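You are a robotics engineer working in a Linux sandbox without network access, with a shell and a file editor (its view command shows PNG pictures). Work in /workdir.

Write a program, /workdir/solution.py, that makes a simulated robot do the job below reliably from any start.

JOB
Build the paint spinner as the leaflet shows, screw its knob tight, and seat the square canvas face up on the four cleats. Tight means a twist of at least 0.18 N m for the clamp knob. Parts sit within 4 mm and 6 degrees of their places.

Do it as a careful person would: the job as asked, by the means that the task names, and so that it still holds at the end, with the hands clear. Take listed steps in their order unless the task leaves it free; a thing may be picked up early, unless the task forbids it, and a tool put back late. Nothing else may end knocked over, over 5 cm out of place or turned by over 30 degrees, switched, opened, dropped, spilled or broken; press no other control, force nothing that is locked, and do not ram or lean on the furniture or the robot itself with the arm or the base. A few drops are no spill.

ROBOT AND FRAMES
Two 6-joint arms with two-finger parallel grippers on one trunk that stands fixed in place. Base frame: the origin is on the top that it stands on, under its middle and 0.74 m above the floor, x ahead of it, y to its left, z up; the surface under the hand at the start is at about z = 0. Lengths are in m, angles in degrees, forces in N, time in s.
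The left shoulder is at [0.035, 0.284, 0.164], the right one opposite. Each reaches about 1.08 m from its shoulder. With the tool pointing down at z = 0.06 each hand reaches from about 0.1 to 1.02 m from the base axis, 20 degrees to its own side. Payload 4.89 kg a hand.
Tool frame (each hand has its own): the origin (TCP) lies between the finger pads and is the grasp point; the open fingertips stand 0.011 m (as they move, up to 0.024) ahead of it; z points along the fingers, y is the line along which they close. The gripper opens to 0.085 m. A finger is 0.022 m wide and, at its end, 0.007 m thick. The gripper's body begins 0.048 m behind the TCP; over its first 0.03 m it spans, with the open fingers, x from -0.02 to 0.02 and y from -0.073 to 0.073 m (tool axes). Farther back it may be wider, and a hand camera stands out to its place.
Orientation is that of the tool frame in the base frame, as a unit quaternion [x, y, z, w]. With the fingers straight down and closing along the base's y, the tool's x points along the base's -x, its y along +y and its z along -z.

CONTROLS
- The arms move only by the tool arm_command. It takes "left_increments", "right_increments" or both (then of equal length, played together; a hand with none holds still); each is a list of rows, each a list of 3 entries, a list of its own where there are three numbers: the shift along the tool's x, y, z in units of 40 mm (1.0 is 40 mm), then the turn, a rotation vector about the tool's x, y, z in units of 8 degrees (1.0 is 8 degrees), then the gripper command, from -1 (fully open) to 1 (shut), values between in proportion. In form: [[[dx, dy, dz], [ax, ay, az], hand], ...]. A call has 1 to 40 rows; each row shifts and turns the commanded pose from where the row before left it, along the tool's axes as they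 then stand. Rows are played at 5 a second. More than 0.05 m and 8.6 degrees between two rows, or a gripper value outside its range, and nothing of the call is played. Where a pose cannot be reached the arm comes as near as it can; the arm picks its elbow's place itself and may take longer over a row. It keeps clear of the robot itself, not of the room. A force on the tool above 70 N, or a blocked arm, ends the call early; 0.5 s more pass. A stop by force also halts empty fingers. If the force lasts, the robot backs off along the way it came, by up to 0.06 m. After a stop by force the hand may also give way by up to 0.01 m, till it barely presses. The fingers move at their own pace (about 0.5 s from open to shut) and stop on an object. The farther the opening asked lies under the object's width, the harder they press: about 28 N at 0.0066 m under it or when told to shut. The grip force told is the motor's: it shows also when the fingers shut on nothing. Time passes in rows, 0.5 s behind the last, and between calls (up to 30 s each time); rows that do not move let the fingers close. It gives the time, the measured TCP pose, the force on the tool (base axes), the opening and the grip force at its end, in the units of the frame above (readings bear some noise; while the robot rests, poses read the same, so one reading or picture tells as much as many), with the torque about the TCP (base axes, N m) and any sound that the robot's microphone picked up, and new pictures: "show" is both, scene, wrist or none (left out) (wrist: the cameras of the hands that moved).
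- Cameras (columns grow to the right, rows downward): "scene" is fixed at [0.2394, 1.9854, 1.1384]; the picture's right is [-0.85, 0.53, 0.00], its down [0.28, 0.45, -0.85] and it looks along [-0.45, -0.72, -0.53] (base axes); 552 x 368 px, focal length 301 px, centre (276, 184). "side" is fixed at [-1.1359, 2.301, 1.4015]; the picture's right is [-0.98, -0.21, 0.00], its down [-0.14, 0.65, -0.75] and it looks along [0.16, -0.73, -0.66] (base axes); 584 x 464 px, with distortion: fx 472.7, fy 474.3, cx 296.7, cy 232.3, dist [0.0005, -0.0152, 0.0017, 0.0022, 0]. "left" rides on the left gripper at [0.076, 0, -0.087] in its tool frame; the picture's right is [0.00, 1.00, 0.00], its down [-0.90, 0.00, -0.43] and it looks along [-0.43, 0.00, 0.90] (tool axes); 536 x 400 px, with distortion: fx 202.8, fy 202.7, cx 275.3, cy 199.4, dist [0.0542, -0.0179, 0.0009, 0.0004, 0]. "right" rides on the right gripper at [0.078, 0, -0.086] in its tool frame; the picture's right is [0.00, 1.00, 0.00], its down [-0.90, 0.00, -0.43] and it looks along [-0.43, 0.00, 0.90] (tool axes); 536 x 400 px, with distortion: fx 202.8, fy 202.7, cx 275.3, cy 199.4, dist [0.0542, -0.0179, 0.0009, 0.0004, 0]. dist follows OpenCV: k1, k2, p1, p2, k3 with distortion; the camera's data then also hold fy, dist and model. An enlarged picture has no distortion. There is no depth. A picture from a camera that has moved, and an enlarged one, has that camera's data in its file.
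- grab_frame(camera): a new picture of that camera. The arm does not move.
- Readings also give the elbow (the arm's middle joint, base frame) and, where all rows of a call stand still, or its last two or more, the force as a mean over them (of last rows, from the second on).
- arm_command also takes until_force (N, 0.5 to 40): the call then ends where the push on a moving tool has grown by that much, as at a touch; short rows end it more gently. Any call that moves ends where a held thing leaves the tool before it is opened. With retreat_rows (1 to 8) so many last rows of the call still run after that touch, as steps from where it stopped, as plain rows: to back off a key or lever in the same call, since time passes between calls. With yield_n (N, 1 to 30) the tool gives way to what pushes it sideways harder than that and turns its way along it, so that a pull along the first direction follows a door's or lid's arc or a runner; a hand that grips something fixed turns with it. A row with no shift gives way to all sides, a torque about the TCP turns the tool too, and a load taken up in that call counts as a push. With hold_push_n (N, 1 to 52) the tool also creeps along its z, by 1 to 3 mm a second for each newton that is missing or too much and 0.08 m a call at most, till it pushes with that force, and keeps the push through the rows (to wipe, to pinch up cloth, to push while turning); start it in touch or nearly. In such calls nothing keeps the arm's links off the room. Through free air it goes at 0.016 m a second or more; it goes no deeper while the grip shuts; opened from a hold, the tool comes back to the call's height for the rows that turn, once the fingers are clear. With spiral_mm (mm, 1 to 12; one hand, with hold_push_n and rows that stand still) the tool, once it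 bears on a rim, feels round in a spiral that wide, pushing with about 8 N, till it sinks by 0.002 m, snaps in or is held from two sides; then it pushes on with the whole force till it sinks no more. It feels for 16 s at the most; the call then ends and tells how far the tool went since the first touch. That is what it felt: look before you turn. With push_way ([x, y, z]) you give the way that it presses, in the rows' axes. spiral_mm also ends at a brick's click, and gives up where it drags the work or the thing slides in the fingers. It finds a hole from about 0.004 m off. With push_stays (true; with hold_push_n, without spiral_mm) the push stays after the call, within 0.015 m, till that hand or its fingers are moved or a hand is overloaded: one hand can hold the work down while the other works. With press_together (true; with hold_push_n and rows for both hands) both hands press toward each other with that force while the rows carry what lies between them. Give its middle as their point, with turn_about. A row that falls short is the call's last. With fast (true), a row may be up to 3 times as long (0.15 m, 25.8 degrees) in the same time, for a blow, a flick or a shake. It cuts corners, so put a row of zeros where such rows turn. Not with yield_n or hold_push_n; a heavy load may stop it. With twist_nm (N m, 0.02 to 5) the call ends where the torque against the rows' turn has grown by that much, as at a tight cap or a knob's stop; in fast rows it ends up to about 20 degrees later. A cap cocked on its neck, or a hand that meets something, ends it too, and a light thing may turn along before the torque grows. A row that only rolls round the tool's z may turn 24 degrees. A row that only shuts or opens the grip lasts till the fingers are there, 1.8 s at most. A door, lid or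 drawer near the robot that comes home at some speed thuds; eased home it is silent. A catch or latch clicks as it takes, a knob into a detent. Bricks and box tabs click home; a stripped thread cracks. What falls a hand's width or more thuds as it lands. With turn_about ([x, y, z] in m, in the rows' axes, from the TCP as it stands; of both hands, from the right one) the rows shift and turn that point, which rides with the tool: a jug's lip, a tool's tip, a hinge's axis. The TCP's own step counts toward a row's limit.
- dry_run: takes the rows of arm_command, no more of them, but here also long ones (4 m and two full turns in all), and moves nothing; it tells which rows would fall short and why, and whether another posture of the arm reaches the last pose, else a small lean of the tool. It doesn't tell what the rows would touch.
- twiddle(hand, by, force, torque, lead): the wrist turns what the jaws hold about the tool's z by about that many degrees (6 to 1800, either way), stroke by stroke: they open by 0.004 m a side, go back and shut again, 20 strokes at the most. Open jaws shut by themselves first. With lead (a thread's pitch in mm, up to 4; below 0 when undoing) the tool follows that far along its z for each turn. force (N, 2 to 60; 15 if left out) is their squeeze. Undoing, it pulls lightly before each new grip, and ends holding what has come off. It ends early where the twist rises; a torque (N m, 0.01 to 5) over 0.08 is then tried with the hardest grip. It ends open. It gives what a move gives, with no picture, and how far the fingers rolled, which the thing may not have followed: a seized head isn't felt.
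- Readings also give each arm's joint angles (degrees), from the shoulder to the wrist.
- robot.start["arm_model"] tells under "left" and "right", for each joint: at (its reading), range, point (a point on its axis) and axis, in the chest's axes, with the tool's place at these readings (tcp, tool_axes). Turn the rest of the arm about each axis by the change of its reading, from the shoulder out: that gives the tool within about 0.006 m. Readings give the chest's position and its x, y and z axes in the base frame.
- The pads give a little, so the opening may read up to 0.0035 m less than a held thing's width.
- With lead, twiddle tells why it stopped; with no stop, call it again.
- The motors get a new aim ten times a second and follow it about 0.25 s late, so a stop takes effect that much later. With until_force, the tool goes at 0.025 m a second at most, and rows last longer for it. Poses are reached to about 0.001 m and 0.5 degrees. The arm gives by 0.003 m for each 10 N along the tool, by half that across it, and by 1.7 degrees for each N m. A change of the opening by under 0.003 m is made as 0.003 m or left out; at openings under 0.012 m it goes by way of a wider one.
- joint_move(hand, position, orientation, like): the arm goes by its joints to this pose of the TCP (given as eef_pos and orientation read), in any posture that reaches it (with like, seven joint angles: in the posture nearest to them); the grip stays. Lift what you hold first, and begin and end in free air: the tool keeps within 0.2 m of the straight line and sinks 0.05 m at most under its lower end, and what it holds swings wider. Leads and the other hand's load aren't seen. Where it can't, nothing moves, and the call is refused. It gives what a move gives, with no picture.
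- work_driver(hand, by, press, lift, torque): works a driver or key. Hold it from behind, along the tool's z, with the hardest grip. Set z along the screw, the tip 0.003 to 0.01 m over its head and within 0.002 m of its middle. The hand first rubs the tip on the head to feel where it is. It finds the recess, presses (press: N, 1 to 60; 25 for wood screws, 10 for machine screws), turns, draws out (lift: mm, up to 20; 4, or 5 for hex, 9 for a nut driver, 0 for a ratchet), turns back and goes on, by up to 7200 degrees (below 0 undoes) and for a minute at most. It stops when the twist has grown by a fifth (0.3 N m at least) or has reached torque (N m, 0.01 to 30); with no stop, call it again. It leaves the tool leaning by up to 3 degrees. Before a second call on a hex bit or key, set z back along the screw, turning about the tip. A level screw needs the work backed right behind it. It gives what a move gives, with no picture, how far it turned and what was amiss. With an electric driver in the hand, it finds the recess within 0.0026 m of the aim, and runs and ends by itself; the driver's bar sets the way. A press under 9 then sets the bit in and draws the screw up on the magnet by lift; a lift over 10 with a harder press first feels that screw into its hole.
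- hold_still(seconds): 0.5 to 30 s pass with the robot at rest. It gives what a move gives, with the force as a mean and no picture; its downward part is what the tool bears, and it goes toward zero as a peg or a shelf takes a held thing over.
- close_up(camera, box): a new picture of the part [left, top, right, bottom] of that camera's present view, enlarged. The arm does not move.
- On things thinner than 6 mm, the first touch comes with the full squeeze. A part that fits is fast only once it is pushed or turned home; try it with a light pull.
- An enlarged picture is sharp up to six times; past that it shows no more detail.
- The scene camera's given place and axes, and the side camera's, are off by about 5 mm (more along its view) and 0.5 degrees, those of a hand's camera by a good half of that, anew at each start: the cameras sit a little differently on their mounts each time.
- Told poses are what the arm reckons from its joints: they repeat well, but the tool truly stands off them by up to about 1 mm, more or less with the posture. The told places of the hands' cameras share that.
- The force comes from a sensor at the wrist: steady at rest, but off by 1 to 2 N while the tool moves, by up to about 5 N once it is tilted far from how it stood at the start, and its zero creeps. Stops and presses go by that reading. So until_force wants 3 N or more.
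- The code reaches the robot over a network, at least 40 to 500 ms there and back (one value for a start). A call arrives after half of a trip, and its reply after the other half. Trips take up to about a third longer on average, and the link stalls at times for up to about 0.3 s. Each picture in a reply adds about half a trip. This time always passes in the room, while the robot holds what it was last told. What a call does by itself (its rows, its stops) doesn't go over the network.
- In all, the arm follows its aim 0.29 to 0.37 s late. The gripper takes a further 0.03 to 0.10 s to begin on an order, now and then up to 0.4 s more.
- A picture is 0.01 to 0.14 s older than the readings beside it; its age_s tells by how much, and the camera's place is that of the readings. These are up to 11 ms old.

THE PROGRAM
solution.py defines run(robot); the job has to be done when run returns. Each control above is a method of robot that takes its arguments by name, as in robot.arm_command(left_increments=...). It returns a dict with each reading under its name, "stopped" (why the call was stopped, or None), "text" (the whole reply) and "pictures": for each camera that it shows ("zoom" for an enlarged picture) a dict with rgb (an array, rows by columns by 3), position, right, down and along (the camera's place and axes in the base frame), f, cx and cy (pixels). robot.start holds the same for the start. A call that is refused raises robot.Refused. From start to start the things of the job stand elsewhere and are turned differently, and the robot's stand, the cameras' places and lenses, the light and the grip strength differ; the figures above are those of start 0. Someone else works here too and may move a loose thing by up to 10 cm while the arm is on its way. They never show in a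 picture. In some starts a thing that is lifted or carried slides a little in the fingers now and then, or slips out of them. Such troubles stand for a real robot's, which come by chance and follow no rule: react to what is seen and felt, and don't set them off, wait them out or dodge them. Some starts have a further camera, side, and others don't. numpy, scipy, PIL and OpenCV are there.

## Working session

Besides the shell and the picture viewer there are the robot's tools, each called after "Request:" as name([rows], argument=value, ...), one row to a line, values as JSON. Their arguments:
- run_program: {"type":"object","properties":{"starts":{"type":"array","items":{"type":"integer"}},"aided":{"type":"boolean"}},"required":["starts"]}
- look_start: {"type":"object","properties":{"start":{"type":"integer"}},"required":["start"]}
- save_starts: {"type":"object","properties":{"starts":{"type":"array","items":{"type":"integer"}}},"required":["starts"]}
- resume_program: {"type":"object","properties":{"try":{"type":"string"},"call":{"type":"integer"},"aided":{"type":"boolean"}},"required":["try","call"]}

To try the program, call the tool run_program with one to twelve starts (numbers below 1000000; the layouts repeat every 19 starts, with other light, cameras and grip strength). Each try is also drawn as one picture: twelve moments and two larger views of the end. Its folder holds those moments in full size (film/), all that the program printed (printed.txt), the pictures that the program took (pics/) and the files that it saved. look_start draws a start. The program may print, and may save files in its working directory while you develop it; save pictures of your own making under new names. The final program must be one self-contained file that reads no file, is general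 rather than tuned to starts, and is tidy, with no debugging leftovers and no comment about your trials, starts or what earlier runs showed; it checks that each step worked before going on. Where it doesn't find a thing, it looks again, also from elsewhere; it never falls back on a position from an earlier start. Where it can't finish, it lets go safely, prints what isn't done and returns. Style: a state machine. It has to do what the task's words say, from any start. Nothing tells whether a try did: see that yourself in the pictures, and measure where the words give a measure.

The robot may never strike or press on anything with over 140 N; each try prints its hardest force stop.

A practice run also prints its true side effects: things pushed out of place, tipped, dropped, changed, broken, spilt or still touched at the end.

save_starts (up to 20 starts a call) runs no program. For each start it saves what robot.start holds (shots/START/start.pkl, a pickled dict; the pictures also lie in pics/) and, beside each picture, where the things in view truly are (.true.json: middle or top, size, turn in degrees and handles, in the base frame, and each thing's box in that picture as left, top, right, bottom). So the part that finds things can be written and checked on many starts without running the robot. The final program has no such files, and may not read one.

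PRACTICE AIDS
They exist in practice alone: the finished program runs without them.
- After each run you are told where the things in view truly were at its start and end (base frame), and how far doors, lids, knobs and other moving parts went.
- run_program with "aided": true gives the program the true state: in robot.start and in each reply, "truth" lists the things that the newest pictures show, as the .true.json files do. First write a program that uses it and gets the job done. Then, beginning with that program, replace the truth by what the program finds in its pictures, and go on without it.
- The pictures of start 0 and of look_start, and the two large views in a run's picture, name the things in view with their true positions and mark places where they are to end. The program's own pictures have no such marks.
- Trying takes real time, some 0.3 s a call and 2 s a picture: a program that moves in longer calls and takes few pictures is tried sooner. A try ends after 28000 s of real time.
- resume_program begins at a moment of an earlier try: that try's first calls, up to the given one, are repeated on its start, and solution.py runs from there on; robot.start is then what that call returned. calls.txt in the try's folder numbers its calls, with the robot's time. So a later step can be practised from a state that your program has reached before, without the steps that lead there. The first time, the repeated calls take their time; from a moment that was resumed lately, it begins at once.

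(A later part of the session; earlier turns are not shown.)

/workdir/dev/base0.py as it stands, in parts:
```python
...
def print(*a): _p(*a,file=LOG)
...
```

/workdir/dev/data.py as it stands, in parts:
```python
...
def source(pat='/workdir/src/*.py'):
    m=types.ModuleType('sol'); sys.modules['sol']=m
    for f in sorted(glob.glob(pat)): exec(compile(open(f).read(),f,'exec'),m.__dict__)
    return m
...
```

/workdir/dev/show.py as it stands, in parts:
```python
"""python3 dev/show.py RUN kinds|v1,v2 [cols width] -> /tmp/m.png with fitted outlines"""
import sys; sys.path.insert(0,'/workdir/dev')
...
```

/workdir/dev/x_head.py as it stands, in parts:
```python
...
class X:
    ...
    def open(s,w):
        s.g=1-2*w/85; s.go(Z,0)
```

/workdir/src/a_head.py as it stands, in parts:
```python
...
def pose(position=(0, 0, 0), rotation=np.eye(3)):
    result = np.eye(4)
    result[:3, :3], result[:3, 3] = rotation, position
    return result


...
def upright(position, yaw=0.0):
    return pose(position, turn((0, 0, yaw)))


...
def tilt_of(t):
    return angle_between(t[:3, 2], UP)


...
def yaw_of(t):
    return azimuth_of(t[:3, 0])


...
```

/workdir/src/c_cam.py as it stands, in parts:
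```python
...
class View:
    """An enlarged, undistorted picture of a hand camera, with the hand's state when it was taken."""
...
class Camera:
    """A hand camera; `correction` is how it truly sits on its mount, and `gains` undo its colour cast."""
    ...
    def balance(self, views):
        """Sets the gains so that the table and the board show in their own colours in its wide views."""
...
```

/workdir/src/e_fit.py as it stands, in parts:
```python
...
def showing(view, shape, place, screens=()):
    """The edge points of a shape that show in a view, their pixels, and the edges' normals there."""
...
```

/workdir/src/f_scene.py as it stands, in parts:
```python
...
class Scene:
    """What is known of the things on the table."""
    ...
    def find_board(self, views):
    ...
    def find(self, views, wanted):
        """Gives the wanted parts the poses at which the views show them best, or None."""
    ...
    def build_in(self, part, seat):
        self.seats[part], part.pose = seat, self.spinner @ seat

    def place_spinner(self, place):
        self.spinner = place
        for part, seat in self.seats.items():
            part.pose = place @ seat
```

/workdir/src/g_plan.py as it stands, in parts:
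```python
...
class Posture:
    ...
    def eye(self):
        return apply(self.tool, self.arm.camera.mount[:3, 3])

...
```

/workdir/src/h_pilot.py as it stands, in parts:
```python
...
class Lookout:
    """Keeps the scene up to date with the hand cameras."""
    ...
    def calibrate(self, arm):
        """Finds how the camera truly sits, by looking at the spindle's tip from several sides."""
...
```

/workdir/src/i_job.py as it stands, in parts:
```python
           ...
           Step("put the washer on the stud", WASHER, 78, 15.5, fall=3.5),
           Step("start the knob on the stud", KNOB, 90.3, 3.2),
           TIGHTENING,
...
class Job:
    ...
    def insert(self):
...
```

View /workdir/runs/078_start83/film.png

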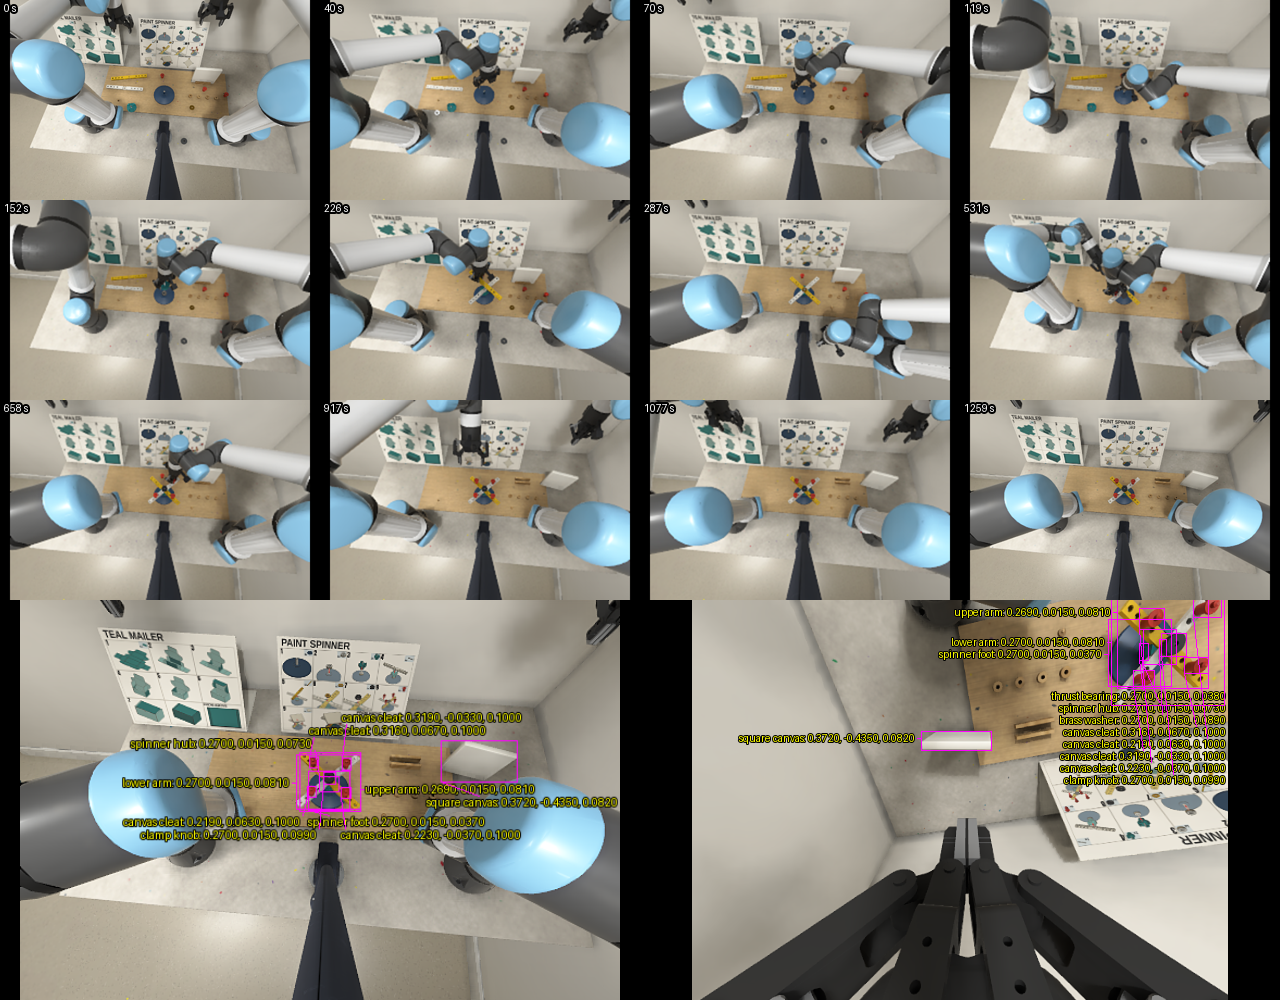

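```bash
cd /workdir; cat src/f_scene.py; cat dev/resume.py; sed -n 345,352p runs/078_start83/calls.txt; ls runs/078_start83/pics | sed -n 195,215p
```

```text
# ------------------------------------------------------------------------------------ finding things

RINGS, ARMS = (BEARING, WASHER, KNOB), (LOWER_ARM, UPPER_ARM)
LIKELY = 0.38                       # the least merit of a sighting
STRAY_CANVAS = (                    # its orientation and the height of its middle: flat, and else on an edge
    [(turn((0, 0, yaw)), height) for yaw in range(0, 90, 6) for height in (0.025, 0.11)],
    [(turn((0, 0, yaw)) @ turn((tilt, 0, 0)), 0.015 + 0.07 * np.sin(np.radians(tilt)))
     for yaw in range(0, 360, 10) for tilt in (25, 45, 68, 90)])


def level_grid(xs, ys, cell, z):
    x, y = np.meshgrid(np.arange(*xs, cell), np.arange(*ys, cell))
    return np.dstack([x, y, np.full_like(x, z)])


def ring_hints(view):
    """Places where a disc of about the size of the bearing, washer and knob has a hole."""
    cell, height = 1.25 * MM, 0.018
    rows, columns = view.rgb.shape[:2]
    seen = view.on_level([(0, 0), (columns, 0), (0, rows), (columns, rows)], height)
    low, high = np.maximum(seen.min(0), view.eye - 0.4), np.minimum(seen.max(0), view.eye + 0.4)
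    grid = level_grid((low[0], high[0]), (low[1], high[1]), cell, height)
    level = cv2.remap(view.rgb, np.float32(view.project(grid)), None, cv2.INTER_LINEAR, borderMode=cv2.BORDER_REPLICATE)
    runs = edge_directions(*contrast(level, 1.0))
    u, v = np.meshgrid(*[np.arange(-18, 19)] * 2)
    score = 1.0
    for radius, spread in ((16.3, 1.8), (5.5, 2.2)):
        band = np.exp(-((np.hypot(u, v) * cell / MM - radius) / spread) ** 2)
        kernel = band / band.sum() * np.exp(2j * np.arctan2(v, u))
        match = cv2.filter2D(runs[..., 0], -1, kernel.real) + cv2.filter2D(runs[..., 1], -1, kernel.imag)
        score = score * np.maximum(match, 0) ** (2 / 3 if radius > 10 else 1 / 3)
    peaks = (score == cv2.dilate(score, np.ones((21, 21)))) & (score > 0.2)
    return [(place, 0.0) for place in grid[peaks][np.argsort(-score[peaks])[:6]]]


def blob_hints(view, shape, mask):
    """Places and headings of the patches of a mask that are big enough to be this shape."""
    count, labels, stats, _ = cv2.connectedComponentsWithStats(cv2.morphologyEx(mask, cv2.MORPH_OPEN, np.ones((3, 3))))
    hints = []
    for label in np.flatnonzero(stats[1:, cv2.CC_STAT_AREA] > 60) + 1:
        places = view.on_level(np.argwhere(labels == label)[:, ::-1], 0.03 if shape.height > 0.03 else 0.018)
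        area = len(places) * view.pixel_size(places.mean(0)) ** 2
        if 0.2 < area / min(4 * shape.radius * shape.height, 2.5 * shape.radius ** 2):
            middle, sides, angle = cv2.minAreaRect(np.float32(places[:, :2]))
            hints.append((np.r_[middle, places[0, 2]], angle + 90 * (sides[0] < sides[1])))
    return hints


def bright_strips(view):
    """A mask of what is white, narrow, and brighter than what lies beside it."""
    blue = cv2.GaussianBlur(np.float32(view.rgb[..., 2]), (0, 0), 1)
    size = int(0.045 / view.pixel_size(view.on_level(view.centre, 0)))
    strips = (blue > 1.17 * cv2.morphologyEx(blue, cv2.MORPH_OPEN, np.ones((size, size)))) & (view.hsv[..., 2] > 0.6)
    return strips * view.mask("white")


def ways_to_lie(shape, yaw, uneven):
    """Lists of the orientations in which a part can rest, the likeliest list first."""
    def around(tilt, spins=(0,), step=10):
        return [turn((0, 0, a)) @ turn((0, tilt, 0)) @ turn((0, 0, b)) for a in range(0, 360, step) for b in spins]

    def along(*rolls):
        return [turn((0, 0, yaw + d)) @ turn((roll, 0, 0)) for roll in rolls for d in np.arange(-3, 3.1, 0.75)]

    standing = [turn((0, 0, a)) for a in np.arange(0, shape.symmetry or 1, 7.5)]
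    if shape is CLEAT:
        return [standing + around(80)] + [around(62) + around(98)] * uneven
    if shape is HUB:
        return [standing, around(60, (0, 30, 60)), around(90, (0, 30, 60)) + around(140, (0, 45))]
    if shape in ARMS:
        return [along(0), along(-90, 90)]
    if shape is CANVAS:
        return [along(90)]
    return [standing] + [around(16, step=45) + around(27, step=30)] * (uneven and shape is not FOOT)


def edge_up(place):
    """Of the four poses that the square canvas may be given, the one whose y points up most."""
    return max(quarter_turns(place), key=lambda turned: turned[2, 1])


def right_way_round(views, place, screens):
    """The pose of the canvas, turned over unless its frame shows at the back and not at the face."""
    def frame_shows(side):
        slants = {view: angle_between(view.eye - side[:3, 3], -side[:3, 2]) for view in views
                  if view.inside(view.project(side[:3, 3]))}
        facing = [view for view in sorted(slants, key=slants.get)[:2] if slants[view] < 82]
        return Fit(facing, FRAME, side, (0.001, 0.001, 0.001, 0, 0, 0), screens).share if facing else 0.3

    return edge_up(max(place, place @ TURNED_OVER, key=frame_shows))


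class Scene:
    """What is known of the things on the table."""

    def __init__(self):
        self.board, self.leaflets, self.room = (Thing(shape) for shape in (BOARD, LEAFLETS, ROOM))
        self.mast = Thing(MAST, np.eye(4))
        self.parts = [Thing(shape) for shape in (FOOT, BEARING, HUB, LOWER_ARM, UPPER_ARM, WASHER, KNOB,
                                                 CLEAT, CLEAT, CLEAT, CLEAT, CANVAS)]
        self.foot, self.bearing, self.hub, self.lower, self.upper, self.washer, self.knob = self.parts[:7]
        self.cleats, self.canvas = self.parts[7:11], self.parts[11]
        self.spinner = None         # under the middle of the foot, with x along the lower arm
        self.lost = False           # whether the spinner has to be looked for anew
        self.strays = []            # cleats seen on the table while the canvas hides which ones are built in
        self.parks = {}             # for each arm, the postures in which it can wait
        self.balks = []             # postures that the robot would not take, each with that of the other arm
        self.seats = {self.foot: np.eye(4)}     # the parts that are built in, with their poses in the spinner

    @property
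    def top(self):
        """The middle of the spinner at the height of its cleats."""
        return self.spinner[:3, 3] + 0.1 * UP

    @property
    def covered(self):
        """Whether the canvas is over the spinner."""
        return self.canvas.pose is not None and norm((self.canvas.pose - self.spinner)[:2, 3]) < 0.035

    @property
    def buried(self):
        """Whether the canvas lies on the spinner without being seated."""
        canvas = self.canvas
        return (canvas in self.known(*self.seats) and (is_face_up(canvas.pose) or is_face_down(canvas.pose))
                and canvas.corners[:, 2].max() > 0.075 and norm(canvas.middle - self.top) < 0.2)

    def find_board(self, views):
        grid = level_grid((0.0, 0.8), (-0.8, 0.8), 2.5 * MM, BOARD_SIZE[2])
        wood = np.uint8(sum(sample(view.mask("wood"), view.project(grid)) for view in views) > 0)
        wood = cv2.morphologyEx(wood, cv2.MORPH_CLOSE, np.ones((3, 3)))
        wood = cv2.morphologyEx(wood, cv2.MORPH_OPEN, np.ones((9, 9)))
        best = (0, None)
        for yaw in np.arange(-20, 20.1, 1.0):
            outline = apply(upright((0, 0, 0), yaw), BOARD.solids[0].corners)[:, :2] / (2.5 * MM) + 200
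            kernel = cv2.fillConvexPoly(np.zeros((401, 401), np.float32), cv2.convexHull(np.int32(outline.round())), 1)
            cover = cv2.filter2D(np.float32(wood), -1, kernel / kernel.sum(), borderType=cv2.BORDER_CONSTANT)
            if cover.max() > best[0]:
                best = cover.max(), upright(grid[cover > cover.max() - 0.002].mean(0) * (1, 1, 0), yaw)
        if best[0] < 0.6:
            raise Trouble("the board was not found")
        fit = Fit(views, BOARD, best[1], (0.02, 0.02, 0, 0, 0, 3), reach=12 * MM)
        self.board.pose = self.leaflets.pose = fit.pose
        self.room.pose = upright(fit.pose[:3, 3])

    def off_board(self, points):
        """How far each point lies outside the board's outline; it is negative inside."""
        return (np.abs(apply(inverse(self.board.pose), points)[..., :2]) - BOARD_SIZE[:2] / 2).max(-1)

    def off_foot(self, points):
        """How far each point lies outside the foot's rim; it is negative inside."""
        middle = (np.inf, 0) if self.foot.pose is None else self.foot.pose[:2, 3]
        return np.linalg.norm(points[..., :2] - middle, axis=-1) - 0.0675

    def resting(self, shape, rotation, middle):
        """The pose of a part with its middle over this point, let down onto the table, the board or the foot."""
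        place = pose(middle - rotation @ shape.middle, rotation)
        corners = apply(place, shape.corners)
        ground = BOARD_SIZE[2] * (self.off_board(corners) < 0)
        if shape is not FOOT:
            ground += np.interp(self.off_foot(corners), (-0.0375, 0), (0.019, 0.007), right=0)
        if shape is WASHER and norm((apply(self.board.pose, WASHER_STAND) - middle)[:2]) < 0.012:
            ground = WASHER_STAND[2]
        return shifted(place, UP * (ground - corners[:, 2]).max())

    def is_over_table(self, point):
        return self.room.distance([(*point[:2], -0.04)])[0] < 0

    def open_to_view(self, view, point, screens):
        """Whether the point lies over the table, well within the view, and behind nothing."""
        return (view.inside(view.project(point), 12) and self.is_over_table(point)
                and not any(screen.hides([point], view.eye, -2 * MM)[0] for screen in screens)
                and not self.leaflets.hides([view.on_level(view.project(point), 0.0)], view.eye)[0])

    def examine(self, view, shape, place, yaw, reach, screens=()):
        """How well the shape, resting near this place, explains the view, and its pose there."""
        best, doubt = (0.0, None), 0.55 if shape in ARMS else 0.92
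        uneven = bool(abs(self.off_board(place)) < 0.022 or self.off_foot(place) < 0.02)
        for rank, rotations in enumerate(ways_to_lie(shape, yaw, uneven)):
            if best[0] > (0.9 if shape in RINGS else 0.62):
                break
            guesses = []
            for rotation in rotations:
                height = apply(self.resting(shape, rotation, place), shape.middle)[2]
                guesses.append(self.resting(shape, rotation, view.on_level(view.project(place), height)))
            for guess in search(view, shape, guesses, reach, screens, keep=3):
                loose = 1.0 if tilt_of(guess) > 1 and shape is not CANVAS else 0.1
                fit = Fit([view], shape, guess, (0.003, 0.003, 0.002 * loose, 4 * loose, 4 * loose, 6), screens)
                best = max(best, (doubt ** rank * merit(view, shape, fit, screens), fit.pose), key=first)
        return best

    def sightings(self, view, shape):
        """The merits and poses of whatever looks like this shape in a wide view."""
        if shape in RINGS:
            hints = view.rings
        else:
            hints = blob_hints(view, shape, bright_strips(view) if shape is LOWER_ARM else view.mask(shape.colour))
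        screens = [part for part in self.known() if part is self.canvas or part in self.seats]
        reach = 0.006 if shape in RINGS else 0.6 * shape.radius
        found = [self.examine(view, shape, place, yaw, reach, screens) for place, yaw in hints
                 if self.open_to_view(view, place, screens)]
        return [sighting for sighting in found if sighting[0] > LIKELY]

    def find_canvas(self, views):
        """Looks for the canvas in its rack, and failing that wherever it may have fallen."""
        guess, best = self.board.pose @ RACK, (0.6, None)
        for view in views:
            if view.inside(view.project(apply(guess, CANVAS.middle))):
                fit = Fit([view], CANVAS, search(view, CANVAS, [guess], 0.04)[0], (0.003, 0.003, 0.001, 1, 2, 2))
                best = max(best, (merit(view, CANVAS, fit), fit.pose), key=first)
        self.canvas.pose = self.find_stray_canvas(views) if best[1] is None else best[1]

    def find_stray_canvas(self, views):
        """The pose of the canvas lying, leaning or standing anywhere on the table, or None."""
        screens, leeway, best = self.known(self.canvas), (0.01, 0.01, 0.02, 8, 8, 5), (0.5, None)
        for ways in STRAY_CANVAS:
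            found = []
            for view, column, row in itertools.product(views, (0.15, 0.38, 0.62, 0.85), (0.2, 0.5, 0.8)):
                pixel = np.array([column, row]) * view.rgb.shape[1::-1]
                guesses = [pose(view.on_level(pixel, height) - way @ CANVAS.middle, way) for way, height in ways]
                for guess in search(view, CANVAS, guesses, 0.07, screens, keep=2):
                    fit = Fit([view], CANVAS, guess, leeway, screens, reach=9 * MM)
                    found.append((merit(view, CANVAS, fit, screens), fit.pose))
            for value, place in sorted(found, key=first)[-8:]:
                seeing = [view for view in views if view.inside(view.project(apply(place, CANVAS.corners))).any()]
                if seeing and self.is_over_table(apply(place, CANVAS.middle)):
                    fit = Fit(seeing, CANVAS, place, leeway, screens, reach=6 * MM)
                    best = max(best, (min(fit.share, value), fit.pose), key=first)
            if best[0] > 0.65:
                break
        return None if best[1] is None else right_way_round(views, best[1], screens)

    def find(self, views, wanted):
        """Gives the wanted parts the poses at which the views show them best, or None."""
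        for part in wanted:
            part.pose = None
        if self.canvas in wanted:
            self.find_canvas(views)
        ranked = []
        for shape in {part.shape for part in wanted} - {CANVAS}:
            found = [(value, Thing(shape, place)) for view in views for value, place in self.sightings(view, shape)]
            for value, thing in found:
                agreeing = [v for v, other in found if other is not thing and norm(other.middle - thing.middle) < 0.012]
                ranked.append((value + 0.5 * max(agreeing + [0.7 * value]), thing))
        for value, thing in sorted(ranked, key=lambda pair: -pair[0]):
            others = self.known() + [Thing(BUSHES, self.board.pose)]
            taken = any(other.distance([thing.middle])[0] < 0.004 for other in others)
            waiting = [part for part in wanted if part.shape is thing.shape and part.pose is None]
            if waiting and not taken and (thing.shape not in RINGS or value > 0.9):
                waiting[0].pose = thing.pose

    def take_stock(self, views, held):
        """Looks for the spinner, if it is lost, and for all loose parts; tells whether all were found."""
        if self.lost:
            for part in self.seats:
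                part.pose = None
            self.find(views, [self.foot])
            self.lost = self.foot.pose is None
            if not self.lost:
                self.spinner = upright(self.foot.pose[:3, 3], yaw_of(self.spinner))
            self.place_spinner(self.spinner)
        self.find(views, [part for part in self.parts if part not in self.seats and part not in held])
        self.strays = [Thing(CLEAT, place) for view in views if self.buried for _, place in self.sightings(view, CLEAT)]
        return len(self.known()) == len(self.parts) and not self.lost

    def spare_places(self, part, attitude, choice=1):
        """Poses in which the part, in this attitude, can be laid down at so many of the board's freest spots."""
        spots = apply(self.board.pose, level_grid((-0.11, 0.06), (-0.34, 0.35), 0.02, 0.03).reshape(-1, 3))
        pegs = [apply(self.board.pose, solid.corners) for solid in BOARD.solids[1:]]
        skins = [apply(thing.pose, thing.shape.skin) for thing in self.known(part) + self.strays]
        others = np.vstack(pegs + skins)[:, :2]
        room = np.minimum(cdist(spots[:, :2], others).min(1), 0.12)
        spots = spots[np.argsort(0.1 * np.hypot(spots[:, 0] - 0.33, spots[:, 1]) - room)[:3 * choice:3]]
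        places = [self.resting(part.shape, turn((0, 0, yaw)) @ attitude, spot)
                  for spot in spots for yaw in range(0, 360, 20)]
        return [place for place in places if cdist(apply(place, part.shape.skin)[:, :2], others).min() > 0.01]

    def known(self, *but):
        return [part for part in self.parts if part.pose is not None and part not in but]

    def obstacles(self, *but):
        fixtures = (self.room, self.mast, self.board, self.leaflets)
        return [thing for thing in fixtures if thing.pose is not None] + self.known(*but)

    def freest_yaw(self):
        """How to turn the cross so that it hangs least over the parts that are still to be fetched."""
        def crowding(yaw, parts):
            ends = np.array([self.spinner[:3, 3] + r * heading(yaw) for r in (-0.12, -0.08, 0.08, 0.12)])
            gaps = [cdist(ends[:, :2], apply(part.pose, part.shape.skin)[:, :2]).min() for part in parts]
            return sum(np.exp(-gap / 0.025) for gap in gaps)

        def cost(yaw):
            return (abs(wrap(yaw - 45, 90)) / 2000 + crowding(yaw, self.known(*earlier))
                    + crowding(yaw + 90, self.known(self.upper, *earlier)))

        earlier = (self.hub, self.lower, *self.seats)
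        return min(range(0, 180, 5), key=cost)

    def build_in(self, part, seat):
        self.seats[part], part.pose = seat, self.spinner @ seat

    def place_spinner(self, place):
        self.spinner = place
        for part, seat in self.seats.items():
            part.pose = place @ seat
import glob, os
def _all(f):
    f=open(f,'rb'); out=[]
    while True:
        try: out.append(pickle.load(f))
        except Exception: return out
def restore(robot,run,call,kind=None):
    d='/workdir/runs/'+run
    class R0: start=pickle.load(open(d+'/start.pkl' if os.path.exists(d+'/start.pkl') else '/workdir/shots/%s/start.pkl'%run.split('start')[1],'rb'))
    job=Job(R0); job.rig.robot=robot; job.rig.call('hold_still',seconds=0.5); NC[0]=call+1
    e=[e for e in _all(d+'/events.pkl') if e.get('call')==call and kind in(None,e['kind'])][0]; sn=e['before']; sc=job.scene
    sc.board.pose=sc.leaflets.pose=sn['board']; sc.room.pose=upright(sn['board'][:3,3])
    for p,T in zip(sc.parts,sn['poses']): p.pose=T
    sc.seats={sc.parts[k]:next((t.seat for t in LEAFLET if t.shape is sc.parts[k].shape and np.allclose(t.seat,s)),s) for k,s in sn['seats'].items()}; sc.spinner=sn['spinner']
    V=_all(d+'/views.pkl')
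    for a in job.rig.arms:
        s=sn['arms'][a.name]; a.aim=s['aim']; a.grip=s['grip']; a.load=s['load'] and sc.parts[s['load']]; a.opening=0 if a.load else s['width']
        a.camera.correction=sn['arms'][a.name].get('corr',([np.eye(4)]+[v['corr'] for v in V if v['hand']==a.name])[-1])
        if a.load: job.arm,job.part=a,a.load
    job.uncalibrated=[]; job.done={LEAFLET[k] for k in e['done']}; job.origin=e['origin']; job.grasp_plan=Grasp(None,0,0); job.pilot.choose_parks(job.rig.arms)
    return job
345 759.1 s arm_command
346 760.2 s arm_command
347 763.2 s arm_command
348 765.7 s arm_command
349 767.3 s hold_still
350 773.2 s arm_command
351 777.5 s arm_command
352 777.6 s close_up
378_zoom.json
378_zoom.png
380_zoom.json
380_zoom.png
384_zoom.json
384_zoom.png
395_zoom.json
395_zoom.png
398_zoom.json
398_zoom.png
400_zoom.json
400_zoom.png
403_zoom.json
403_zoom.png
405_zoom.json
405_zoom.png
409_zoom.json
409_zoom.png
411_zoom.json
411_zoom.png
413_zoom.json
```

```bash
cd /workdir; cat src/e_fit.py; cat dev/rec.py; ls dev
```

```text
# ---------------------------------------------------------------------------- fitting shapes to views

def sample(image, pixels):
    grid = np.ascontiguousarray(pixels, np.float32)
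    return cv2.remap(image, grid, None, cv2.INTER_LINEAR, borderMode=cv2.BORDER_CONSTANT)


def showing(view, shape, place, screens=()):
    """The edge points of a shape that show in a view, their pixels, and the edges' normals there."""
    points, tangents = shape.outline(apply(inverse(place), view.eye))
    points, tangents = apply(place, points), tangents @ place[:3, :3].T
    pixels = view.project(points)
    keep = view.inside(pixels)
    for screen in (view.fingers, *screens):
        keep[keep] = ~screen.hides(points[keep], view.eye)
    along = unit(view.project(points[keep] + 1e-4 * tangents[keep]) - pixels[keep])
    return points[keep], pixels[keep], along[:, ::-1] * (1, -1)


def nearest_edges(view, pixels, normals, reach):
    """How far along each normal the likeliest edge lies, in pixels, and how sure it is (0 to 1)."""
    blur = max(1.0, reach / 5)
    offsets = np.linspace(-reach - 1, reach + 1, 2 * int(reach / blur * 1.3 + 2) + 1)
    across, down = (sample(slope, pixels[:, None] + offsets[:, None] * normals[:, None]) for slope in view.slopes(blur))
    nx, ny = normals[:, :1, None], normals[:, 1:, None]
    step, skew = np.linalg.norm(across * nx + down * ny, axis=2), np.linalg.norm(down * nx - across * ny, axis=2)
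    before, here, after = step[:, :-2], step[:, 1:-1], step[:, 2:]
    strength = np.maximum(here - 1.5 * skew[:, 1:-1] - 0.6, 0) * (here > before) * (here >= after)
    sureness = strength / (strength + 1.5)
    best = np.arange(len(pixels)), np.argmax(sureness * np.exp(-(offsets[1:-1] / reach) ** 2), axis=1)
    between = (after - before)[best] / np.maximum(2 * (2 * here - before - after)[best], 1e-6)
    return offsets[1:-1][best[1]] + np.clip(between, -0.5, 0.5) * (offsets[1] - offsets[0]), sureness[best]


def edge_planes(view, shape, place, screens, reach):
    """Edge points, the planes through the eye in which they are seen to lie, and the sureness."""
    points, pixels, normals = showing(view, shape, place, screens)
    if len(points) < 4:
        return np.empty((0, 3)), np.empty((0, 4)), np.empty(0)
    offsets, sureness = nearest_edges(view, pixels, normals, max(2.5, reach / view.pixel_size(points.mean(0))))
    level = ((pixels - view.centre) * normals).sum(1) + offsets
    planes = unit(np.c_[normals, -level / view.focal]) @ view.pose[:3, :3].T
    return points, np.c_[planes, -planes @ view.eye], sureness


class Fit:
    """Where a shape fits the edges in some views, and the `share` of its edges that lie on theirs.

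    `leeway` tells how far it may plausibly be from the guess: three shifts and three turns, along
    and about the columns of `axes`.
    """

    def __init__(self, views, shape, guess, leeway, screens=(), reach=1.5 * MM, axes=np.eye(3)):
        self.pose = guess
        pivot = apply(guess, shape.middle)
        scale = np.kron(np.eye(2), axes) * np.r_[leeway[:3], np.radians(leeway[3:])]
        finest = max(0.45 * MM, 2 * min(view.pixel_size(pivot) for view in views))
        change = np.zeros(6)
        for span in (*np.geomspace(max(reach, finest), finest, 4 + int(reach / (1.5 * MM))), finest):
            found = [edge_planes(view, shape, self.pose, screens, span) for view in views]
            points, planes, sureness = (np.concatenate(column) for column in zip(*found))
            points = apply(inverse(self.pose), points)
            for _ in range(4):
                placed = apply(self.pose, points)
                misses = (placed * planes[:, :3]).sum(1) + planes[:, 3]
                weights = sureness / (1 + (3 * misses / span) ** 2) * 400 / finest ** 2 / max(len(points), 100)
                slopes = np.c_[planes[:, :3], np.cross(placed - apply(self.pose, shape.middle), planes[:, :3])] @ scale
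                gradient = slopes.T @ (weights * misses) + change
                change -= np.linalg.solve(slopes.T * weights @ slopes + np.eye(6), gradient)
                shift, spin = np.split(scale @ change, 2)
                self.pose = pose(pivot + shift, turn(np.degrees(spin))) @ shifted(guess, -pivot)
        self.count = len(points)
        self.share = float(np.sum(np.minimum(3 * sureness, 1) * np.exp(-(misses / finest) ** 2)) / max(len(points), 30))


def search(view, shape, guesses, reach, screens=(), keep=1, level=True):
    """Shifts each guess by up to `reach` to where its edges run like the picture's; gives the best."""
    middle = apply(guesses[0], shape.middle)
    cell = max(1.0, max(0.6 * MM, reach / 25) / view.pixel_size(middle))
    steps = int(np.ceil(reach / view.pixel_size(middle) / cell))
    runs = cv2.resize(edge_directions(*view.slopes(0.6 * cell)), None, None, 1 / cell, 1 / cell, cv2.INTER_AREA)
    runs = np.pad(runs.transpose(2, 0, 1), ((0, 0), (steps, steps + 2), (steps, steps + 2)))
    windows = np.lib.stride_tricks.sliding_window_view(runs, (2 * steps + 1,) * 2, axis=(1, 2))
    results = []
    for guess in guesses:
        _, pixels, normals = showing(view, shape, guess, screens)
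        column, row = ((pixels + 0.5) / cell).astype(int).T
        nx, ny = np.float32(normals.T)
        score = np.tensordot(np.array([nx ** 2 - ny ** 2, 2 * nx * ny]), windows[:, row, column]) / max(len(nx), 30)
        offset = (np.array(np.unravel_index(score.argmax(), score.shape))[::-1] - steps) * cell
        middle = apply(guess, shape.middle)
        if level:
            shift = view.on_level(view.project(middle) + offset, middle[2]) - middle
        else:
            shift = view.pose[:3, :2] @ offset * view.pixel_size(middle)
        results.append((score.max(), shifted(guess, shift)))
    return [place for _, place in sorted(results, key=lambda result: -result[0])[:keep]]


def silhouette(view, thing):
    mask = np.zeros(view.rgb.shape[:2], np.uint8)
    for solid in thing.shape.solids:
        pixels = np.clip(view.project(apply(thing.pose, solid.corners)), -5000, 5000)
        cv2.fillConvexPoly(mask, cv2.convexHull(np.int32(pixels.round())), 1)
    return mask


def merit(view, shape, fit, screens=()):
    """How well a fit is borne out (0 to 1): by its edges, its colour, and how much of it shows."""
    area = silhouette(view, Thing(shape, fit.pose))
    for screen in (view.fingers, *screens):
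        area[silhouette(view, screen) > 0] = 0
    coloured = (area & view.mask(shape.colour)).sum() / max(area.sum(), 1)
    shown = fit.count / max(len(shape.outline(apply(inverse(fit.pose), view.eye))[0]), 1)
    return fit.share * min(1.0, coloured / 0.55) * min(1.0, shown / 0.6)

# ---- development only
import pickle, time, traceback
np.set_printoptions(precision=4,suppress=True,linewidth=200)
LOG=open('log.txt','w',buffering=1)
def log(*a): print(*a,file=LOG)
VIEWS=open('views.pkl','wb'); NV=[0]; TRUTH={}; TAG=['']; NC=[0]
_call=Rig.call
def call(self,control,**kw):
    r=_call(self,control,**kw); NC[0]+=1
    if r.get('truth') and r.get('pictures'): TRUTH['last']=r['truth']
    if control=='close_up':
        arm=self.left if kw['camera']=='left' else self.right
        p=dict(r['pictures']['zoom']); p['rgb']=cv2.imencode('.png',np.ascontiguousarray(p['rgb']))[1]
        pickle.dump(dict(i=NV[0],tag=TAG[0],pic=p,hand=arm.name,mount=arm.camera.mount,corr=arm.camera.correction,width=arm.width,truth=r.get('truth'),q=arm.joints,call=NC[0]),VIEWS); VIEWS.flush(); NV[0]+=1
    elif control!='dry_run':
        opt={k:v for k,v in kw.items() if 'increments' not in k and k not in('push_way','like','position','orientation')}
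        extra=[x for x in r['text'].split('\n') if not x.startswith(('left_','right_','chest','time_s','head','left joints','right joints','stopped'))]
        if opt or r['stopped'] or extra:
            h=kw.get('hand') or ('left' if 'left_increments' in kw else 'right')
            st=r['stopped']; st='TOUCH' if st and 'changed by as much' in st else st
            log(f'  #{NC[0]}',control[:7],h,opt,r[h+'_eef_pos'],'F',r[h+'_contact_force'],'w',r[h+'_width'],st or '',extra or '')
    return r
Rig.call=call
_rig=Rig.__init__
def rig_init(self,robot):
    pickle.dump(dict(robot.start),open('start.pkl','wb')); _rig(self,robot)
Rig.__init__=rig_init
base0.py
canv.py
cl.py
corr.pkl
data.py
feel1.py
feels.py
found.pkl
loads.py
probe.py
probe2.py
raw.py
rec.py
resume.py
show.py
sim.py
slides.py
sweeps.pkl
t_arm.py
t_bias.py
t_bias2.py
t_board0.py
t_calib.py
t_cast.py
t_dims.py
t_dims2.py
t_dry.py
t_find.py
t_hoist.py
t_hoist2.py
t_lugs.py
t_parts.py
t_plan.py
t_rack.py
t_seated.py
t_stray.py
t_stray2.py
t_tight.py
t_watch.py
t_wb.py
t_z.py
tr.py
trace.py
why.py
x_base.py
x_bush.py
x_can.py
x_can2.py
x_can3.py
x_cycle.py
x_drop.py
x_drop2.py
x_dry.py
x_dry2.py
x_go.py
x_hand.py
x_head.py
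x_ins.py
x_look.py
x_noise.py
x_press.py
x_press2.py
x_press3.py
x_probe.py
x_probe2.py
x_rel.py
x_rel2.py
x_skip.py
x_survey.py
x_wiggle.py
```

```bash
cd /workdir; cat src/c_cam.py; cat dev/t_stray2.py; cat runs/078_start83/pics/378_zoom.json; ls runs/078_start83/pics | grep png | head -24 | tr '\n' ' '; grep -n "def is_face_up" -A8 src/*.py; grep -n "^CANVAS\|^FRAME\|^RACK\|^TURNED" -A3 src/d_shapes.py
```

```text
# ----------------------------------------------------------------------------------------- cameras

ANY_HUE = (-60, 300)
COLOURS = {                         # ranges of hue, saturation and value
    "red": ((-20, 18), (0.47, 1), (0.1, 1)), "teal": ((135, 196), (0.2, 1), (0.08, 1)),
    "blue": ((198, 228), (0.16, 0.7), (0.1, 0.65)), "yellow": ((39, 62), (0.6, 1), (0.3, 1)),
    "wood": ((24, 43), (0.29, 0.6), (0.2, 1)), "brass": ((33, 65), (0.27, 1), (0.12, 1)),
    "white": (ANY_HUE, (0, 0.28), (0.4, 1)), "grey": (ANY_HUE, (0, 0.3), (0.2, 1)),
    "black": (ANY_HUE, (0, 0.36), (0, 0.58))}
BACKDROPS = np.log([(1.048, 0.911), (1.202, 0.707)])    # red and blue against green, of the table and of the board


def contrast(rgb, blur):
    """How brightness and colour change across and down a picture, in units of its own grain."""
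    tones = cv2.GaussianBlur(np.log(np.float32(rgb) + 12), (0, 0), blur)
    tones = cv2.transform(tones, blur * np.array([[0.3, 0.4, 0.3], [1, -1, 0], [0.4, 0.4, -0.8]]))
    across, down = (cv2.Scharr(tones, -1, dx, 1 - dx) / 12.8 for dx in (1, 0))
    grain = float(1.5 * np.sqrt(np.percentile((across[::3, ::3] ** 2 + down[::3, ::3] ** 2).sum(2), 35)) + 0.02)
    return across / grain, down / grain


def edge_directions(across, down):
    """Cosine and sine of twice each edge's direction; they fade where there is no edge."""
    doubled = np.dstack([(across ** 2 - down ** 2).sum(2), 2 * (across * down).sum(2)])
    return doubled / ((across ** 2 + down ** 2).sum(2, keepdims=True) + 12)


def told_pose(picture):
    axes = np.column_stack([picture["right"], picture["down"], picture["along"]])
    return pose(picture["position"], Rotation.from_matrix(axes).as_matrix())


class View:
    """An enlarged, undistorted picture of a hand camera, with the hand's state when it was taken."""

    def __init__(self, camera, picture, opening, load=()):
        self.camera = camera
        self.rgb = np.ascontiguousarray(picture["rgb"], np.uint8)
        self.focal, self.centre = picture["f"], np.array([picture["cx"], picture["cy"]]) - 0.5
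        self.told = told_pose(picture)
        self.tool = self.told @ inverse(camera.mount)
        self.fingers = fingers_at(self.tool, opening - 1.5 * MM)
        self.load = list(load)
        self._slopes = {}

    @property
    def pose(self):
        return self.told @ self.camera.correction

    @property
    def eye(self):
        return self.pose[:3, 3]

    def project(self, points):
        local = apply(inverse(self.pose), points)
        return self.centre + self.focal * local[..., :2] / np.maximum(local[..., 2:], 1e-4)

    def on_level(self, pixels, z):
        """Where the rays through these pixels meet the level plane at height z."""
        flat = (np.asarray(pixels, float) - self.centre) / self.focal
        rays = np.concatenate([flat, np.ones_like(flat[..., :1])], -1) @ self.pose[:3, :3].T
        return self.eye + rays * (z - self.eye[2]) / np.minimum(rays[..., 2:], -1e-3)

    def inside(self, pixels, border=2):
        size = np.array(self.rgb.shape[1::-1])
        return np.all((pixels > border) & (pixels < size - 1 - border), axis=-1)

    def pixel_size(self, point):
        return max(apply(inverse(self.pose), point)[2], 0.03) / self.focal

    def slopes(self, blur):
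        level = int(np.clip(round(2 * np.log2(blur)), 0, 5))
        if level not in self._slopes:
            self._slopes[level] = contrast(self.rgb, 2 ** (level / 2))
        return self._slopes[level]

    def hsv(self):
        balanced = np.float32(np.minimum(self.rgb * self.camera.gains / 255, 1))
        hsv = cv2.cvtColor(cv2.GaussianBlur(balanced, (0, 0), 0.9), cv2.COLOR_RGB2HSV)
        hsv[..., 0] = (hsv[..., 0] + 60) % 360 - 60
        return hsv

    def rings(self):
        return ring_hints(self)

    def mask(self, colour):
        low, high = np.float32(COLOURS[colour]).T
        return cv2.inRange(self.hsv, low, high) // 255


class Camera:
    """A hand camera; `correction` is how it truly sits on its mount, and `gains` undo its colour cast."""

    def __init__(self, arm, picture):
        self.arm = arm
        self.mount = inverse(arm.tool) @ told_pose(picture)
        self.correction, self.gains = np.eye(4), np.ones(3)
        self.size = np.array(picture["rgb"].shape[1::-1])
        self.focal, self.centre = picture["f"], np.array([picture["cx"], picture["cy"]])
        self.radial = np.asarray(picture.get("dist", (0, 0)))[:2]

    def balance(self, views):
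        """Sets the gains so that the table and the board show in their own colours in its wide views."""
        casts = np.array(list(itertools.product(np.linspace(-0.2, 0.2, 41), repeat=2)))
        support = np.ones((len(BACKDROPS), len(casts)))
        for view in views:
            if view.camera is self:
                levels = np.log(cv2.blur(view.rgb, (8, 8))[::12, ::12].reshape(-1, 3) + 0.5)
                tints = levels[:, ::2] - levels[:, 1:2]
                support += [np.exp(-(cdist(casts + backdrop, tints) / 0.03) ** 2).sum(1) for backdrop in BACKDROPS]
        odds = np.sqrt(support).sum(0) * np.exp(-(casts ** 2).sum(1) / 0.2)
        self.gains = np.insert(np.exp(-casts[odds.argmax()]), 1, 1)

    def _enlarge(self, middle, share):
        half = self.size * np.clip(share, 1 / 6, 0.98) / 2
        middle = np.clip(middle, half, self.size - half)
        box = [int(round(v)) for v in (*(middle - half), *(middle + half))]
        arm = self.arm
        picture = arm.rig.call("close_up", camera=arm.name, box=box)["pictures"]["zoom"]
        return View(self, picture, arm.width, [Thing(arm.load.shape, arm.load.pose)] if arm.load else ())

    def look_at(self, points, margin=0.008):
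        """A view that just takes in these points and a margin around them."""
        local = apply(inverse(self.arm.tool @ self.mount @ self.correction), np.atleast_2d(points))
        depth = np.maximum(local[:, 2:], 0.03)
        flat = local[:, :2] / depth
        r2 = np.minimum((flat ** 2).sum(1, keepdims=True), 2.5)
        pixels = self.centre + self.focal * flat * (1 + self.radial[0] * r2 + self.radial[1] * r2 ** 2)
        pad = self.focal * margin / depth
        low, high = np.clip((pixels - pad).min(0), 0, self.size), np.clip((pixels + pad).max(0), 0, self.size)
        return self._enlarge((low + high) / 2, ((high - low) / self.size).max())

    def look_wide(self):
        """A view of the widest stretch that the fingers leave free."""
        return self._enlarge(np.array([self.centre[0], 0]), 0.58)

import sys,time; sys.path.insert(0,'/workdir/dev')
from show import *
S=source(); ims=[]
for a in sys.argv[1:]:
    run,k=a.split(':'); R=load_views(rundir(run)); e=[e for e in events(rundir(run)) if e['kind']=='sweep' and e['v0']>=int(k)][0]
    V=[make_view(S,R[i]) for i in range(e['v0'],e['v1'])]; sc=scene_of(S,e['before']); sc.canvas.pose=None
    T=[t for v in V for t in v.rec['truth'] if t['name']=='square canvas'][0]
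    print(a,T)
    screens=sc.known(sc.canvas); print([(p.name,p.middle.round(3).tolist()) for p in screens if p.name=='cleat'])
    P=S.upright(np.array(T['centre'])-(0,0,.0085),T['yaw'])
    for v in V:
        f=S.Fit([v],S.CANVAS,P,(0.01,0.01,0.02,8,8,5),screens,reach=9*S.MM)
        print(' px',v.project(np.array(T['centre'])).round(),v.rgb.shape,'share %.2f merit %.2f'%(f.share,S.merit(v,S.CANVAS,f,screens)),'open',sc.open_to_view(v,S.apply(f.pose,S.CANVAS.middle),()),((S.apply(f.pose,S.CANVAS.middle)-T['centre'])*1e3).round())
{"position": [0.1647, 0.1032, 0.3855], "right": [0.6414, 0.7672, 0.0016], "down": [0.5397, -0.4526, 0.7098], "along": [0.5453, -0.4544, -0.7044], "f": 1209.5, "cx": -1.6, "cy": 587.0, "age_s": 0.039}000_left.png 000_right.png 000_scene.png 000_side.png 006_zoom.png 008_zoom.png 010_zoom.png 013_zoom.png 018_zoom.png 020_zoom.png 022_zoom.png 025_zoom.png 029_zoom.png 031_zoom.png 034_zoom.png 036_zoom.png 039_zoom.png 041_zoom.png 045_zoom.png 048_zoom.png 050_zoom.png 053_zoom.png 055_zoom.png 058_zoom.png src/a_head.py:123:def is_face_up(t):
src/a_head.py-124-    return tilt_of(t) < 55
src/a_head.py-125-
src/a_head.py-126-
src/a_head.py-127-def is_face_down(t):
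src/a_head.py-128-    return tilt_of(t) > 125
src/a_head.py-129-
src/a_head.py-130-
src/a_head.py-131-def yaw_of(t):
162:CANVAS = Shape("canvas", "white", symmetry=90, rounded=True, blocks=[block((-75.3, 75.3), (-75.3, 75.3), (0, 17))],
163-               lines=4 * [((x, y, 0), (x, y, 17)) for x in (-75.3, 75.3) for y in (-75.3, 75.3)])   # to weigh more
164:TURNED_OVER = pose(2 * CANVAS.middle, turn((0, 180, 0)))
165:FRAME = Shape("inner rim of the frame", blocks=[block((-58.5, 58.5), (-58.5, 58.5), (0, 0.2))])
166-
167-BOARD_SIZE = np.array([330, 820, 9]) * MM
168-WASHER_STAND = np.array([-110, -180, 17]) * MM
169:RACK = pose(np.array([93.5, -250, 85]) * MM, turn((0, 0, -90)) @ turn((90, 0, 0)))   # the canvas in the board's rack
170-BUSHES = Shape("bushes", bulk=[lathe([(12.5, 9), (12.5, 21)], (-30, y), 8) for y in (-170, -225, -280, -335)])
171-BOARD = Shape("board", blocks=[block((-165, 165), (-410, 410), (0, 9))], bulk=BUSHES.solids
172-              + [lathe([(6, 9), (6, 34)], (-100, 290), 8), lathe([(11, 9), (11, 17), (3, 28)], (-110, -180), 8)]
```

```bash
cd /workdir; cat dev/show.py | head -50; cat > dev/clean.py <<'E'
# rebuilds the views of a clean (unlogged) run from its pics folder
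import sys,json,glob,os,types; sys.path.insert(0,'/workdir/dev')
from show import *
def pic(f):
    p=json.load(open(f[:-4]+'.json')); p['rgb']=cv2.imread(f)[...,::-1]; return p
def load_clean(S,run):
    d='/workdir/runs/'+run; files=sorted(glob.glob(d+'/pics/*_zoom.png')); P=[pic(f) for f in files]
    cams={}
    for h,x in(('left',.076),('right',.078)):
        c=S.Camera.__new__(S.Camera); p=pic(d+'/pics/000_%s.png'%h)
        c.mount=S.pose((x,0,-.0865),np.array([[0,1,0],[-.902,0,-.431],[-.431,0,.902]]).T); c.correction,c.gains=np.eye(4),np.ones(3); cams[h]=c; c.focal=p['f']
    def view(k,h=None,w=.085): 
        v=S.View(cams[h or ('left' if P[k]['position'][1]>0 else 'right')],P[k],w); v.file=os.path.basename(files[k]); return v
    sc=S.Scene(); V=[view(k) for k in range(8)]
    for c in cams.values(): c.balance(V)
    sc.find_board(V); sc.find(V,[sc.foot,sc.canvas])
    k=[8]
    for h,c in cams.items():
        def look_at(*a,h=h): k[0]+=1; return view(k[0]-1,h)
        c.look_at=look_at
        arm=types.SimpleNamespace(camera=c,name=h,model=types.SimpleNamespace(side=1))
        L=S.Lookout.__new__(S.Lookout); L.scene=sc; L.pilot=types.SimpleNamespace(visit=lambda *a:True); L.calibrate(arm)
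    sc.find_board(V)
    wide=[k for k in range(len(P)) if abs(P[k]['f']/P[0]['f']-1)<.01 and abs(P[k]['cy']-P[0]['cy'])<3 and abs(P[k]['position'][0]-P[0]['position'][0])<.004 and P[k]['position'][1]>.2]
    return sc,view,wide,files
E
cat > /tmp/t.py <<'E'
import sys; sys.path.insert(0,'/workdir/dev')
from clean import *
import time
S=source(); sc,view,wide,files=load_clean(S,'078_start83'); print(wide,[files[k][-12:] for k in wide], sc.spinner[:3,3])
sc.place_spinner(S.upright(sc.spinner[:3,3],-44))
steps=[s for s in S.LEAFLET if s.words!='start the knob on the stud'][:-1]
for p,s in zip(sc.parts[1:],steps): sc.build_in(p,s.seat)
ims=[]
for k in wide[1:4]:
    V=[view(i) for i in range(k,k+8)]; t=time.time(); sc.find(V,[sc.canvas]); c=sc.canvas
    print(k,c.pose is not None and ((c.middle*1e3).round(),S.tilt_of(c.pose),S.yaw_of(c.pose)),time.time()-t)
    if not ims:
        for v in V:
            im=v.rgb.copy()
            for p in S.showing(v,S.CANVAS,c.pose)[1]: cv2.circle(im,tuple(int(x) for x in p),1,(255,0,255),-1)
            ims.append(im)
cv2.imwrite('/tmp/m.png',np.vstack([np.hstack(ims[4:6]),np.hstack(ims[6:8])])[...,::-1])
E
export OMP_NUM_THREADS=1 OPENBLAS_NUM_THREADS=1; python3 /tmp/t.py
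```

```text
"""python3 dev/show.py RUN kinds|v1,v2 [cols width] -> /tmp/m.png with fitted outlines"""
import sys; sys.path.insert(0,'/workdir/dev')
from data import *
def events(run):
    f=open(os.path.join(run,'events.pkl'),'rb'); out=[]
    while True:
        try: out.append(pickle.load(f))
        except Exception: return out
def scene_of(S,sn):
    sc=S.Scene()
    if sn['board'] is not None: sc.board.pose=sc.leaflets.pose=sn['board']; sc.room.pose=S.upright(sn['board'][:3,3])
    for p,T in zip(sc.parts,sn['poses']): p.pose=T
    sc.seats={sc.parts[k]:s for k,s in sn['seats'].items()}; sc.spinner=sn['spinner']
    return sc
def rundir(r): return glob.glob('/workdir/runs/%03d_start%s'%(int(r.split('_')[0]),r.split('_')[1]))[0]
if __name__=='__main__':
    S=source(); ims=[]; cols,w=4,400
    for a in sys.argv[1:]:
        if ':' not in a: cols,w=map(int,a.split('x')); continue
        run,sel=a.split(':'); sel=sel.split(','); R=load_views(rundir(run))
        for e in events(rundir(run)):
            if 'v0' not in e or e['kind']=='sweep' and 'sweep' not in sel and not any(x.isdigit() for x in sel): continue
            for i in range(e['v0'],e['v1']) or [e['v1']-1]:
                if e['kind'] in sel or str(i) in sel:
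                    v=make_view(S,R[i]); im=bgr(v); sc=scene_of(S,e['after']); s0=scene_of(S,e['before'])
                    P=[sc.parts.index(p) for p in sc.seats] if e['kind']=='locate' else [e['part']] if e['part'] is not None else []
                    for k in P:
                        if sc.parts[k].pose is not None: draw_outline(S,im,v,sc.parts[k].shape,sc.parts[k].pose)
                        elif s0.parts[k].pose is not None: draw_outline(S,im,v,sc.parts[k].shape,s0.parts[k].pose,(255,0,255))
                    ims.append(label(im,'%s v%d %s %.2f'%(run,i,e['kind'],e['share'])))
    cv2.imwrite('/tmp/m.png',mont(ims,cols,w))
[0, 97, 110, 118, 126, 134, 142, 150, 158, 166, 174, 182, 190] ['006_zoom.png', '398_zoom.png', '428_zoom.png', '452_zoom.png', '474_zoom.png', '497_zoom.png', '520_zoom.png', '543_zoom.png', '565_zoom.png', '588_zoom.png', '611_zoom.png', '633_zoom.png', '656_zoom.png'] [0.2699 0.0146 0.009 ]
97 (array([553., 540.,  19.]), 8.536595576228581, -90.07068986759923) 8.394749641418457
110 (array([553., 540.,  21.]), 8.430680691432974, -90.02084354815916) 8.28262186050415
118 (array([547., 133.,  34.]), 170.70554703049916, 89.8236496845216) 7.861160516738892
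```

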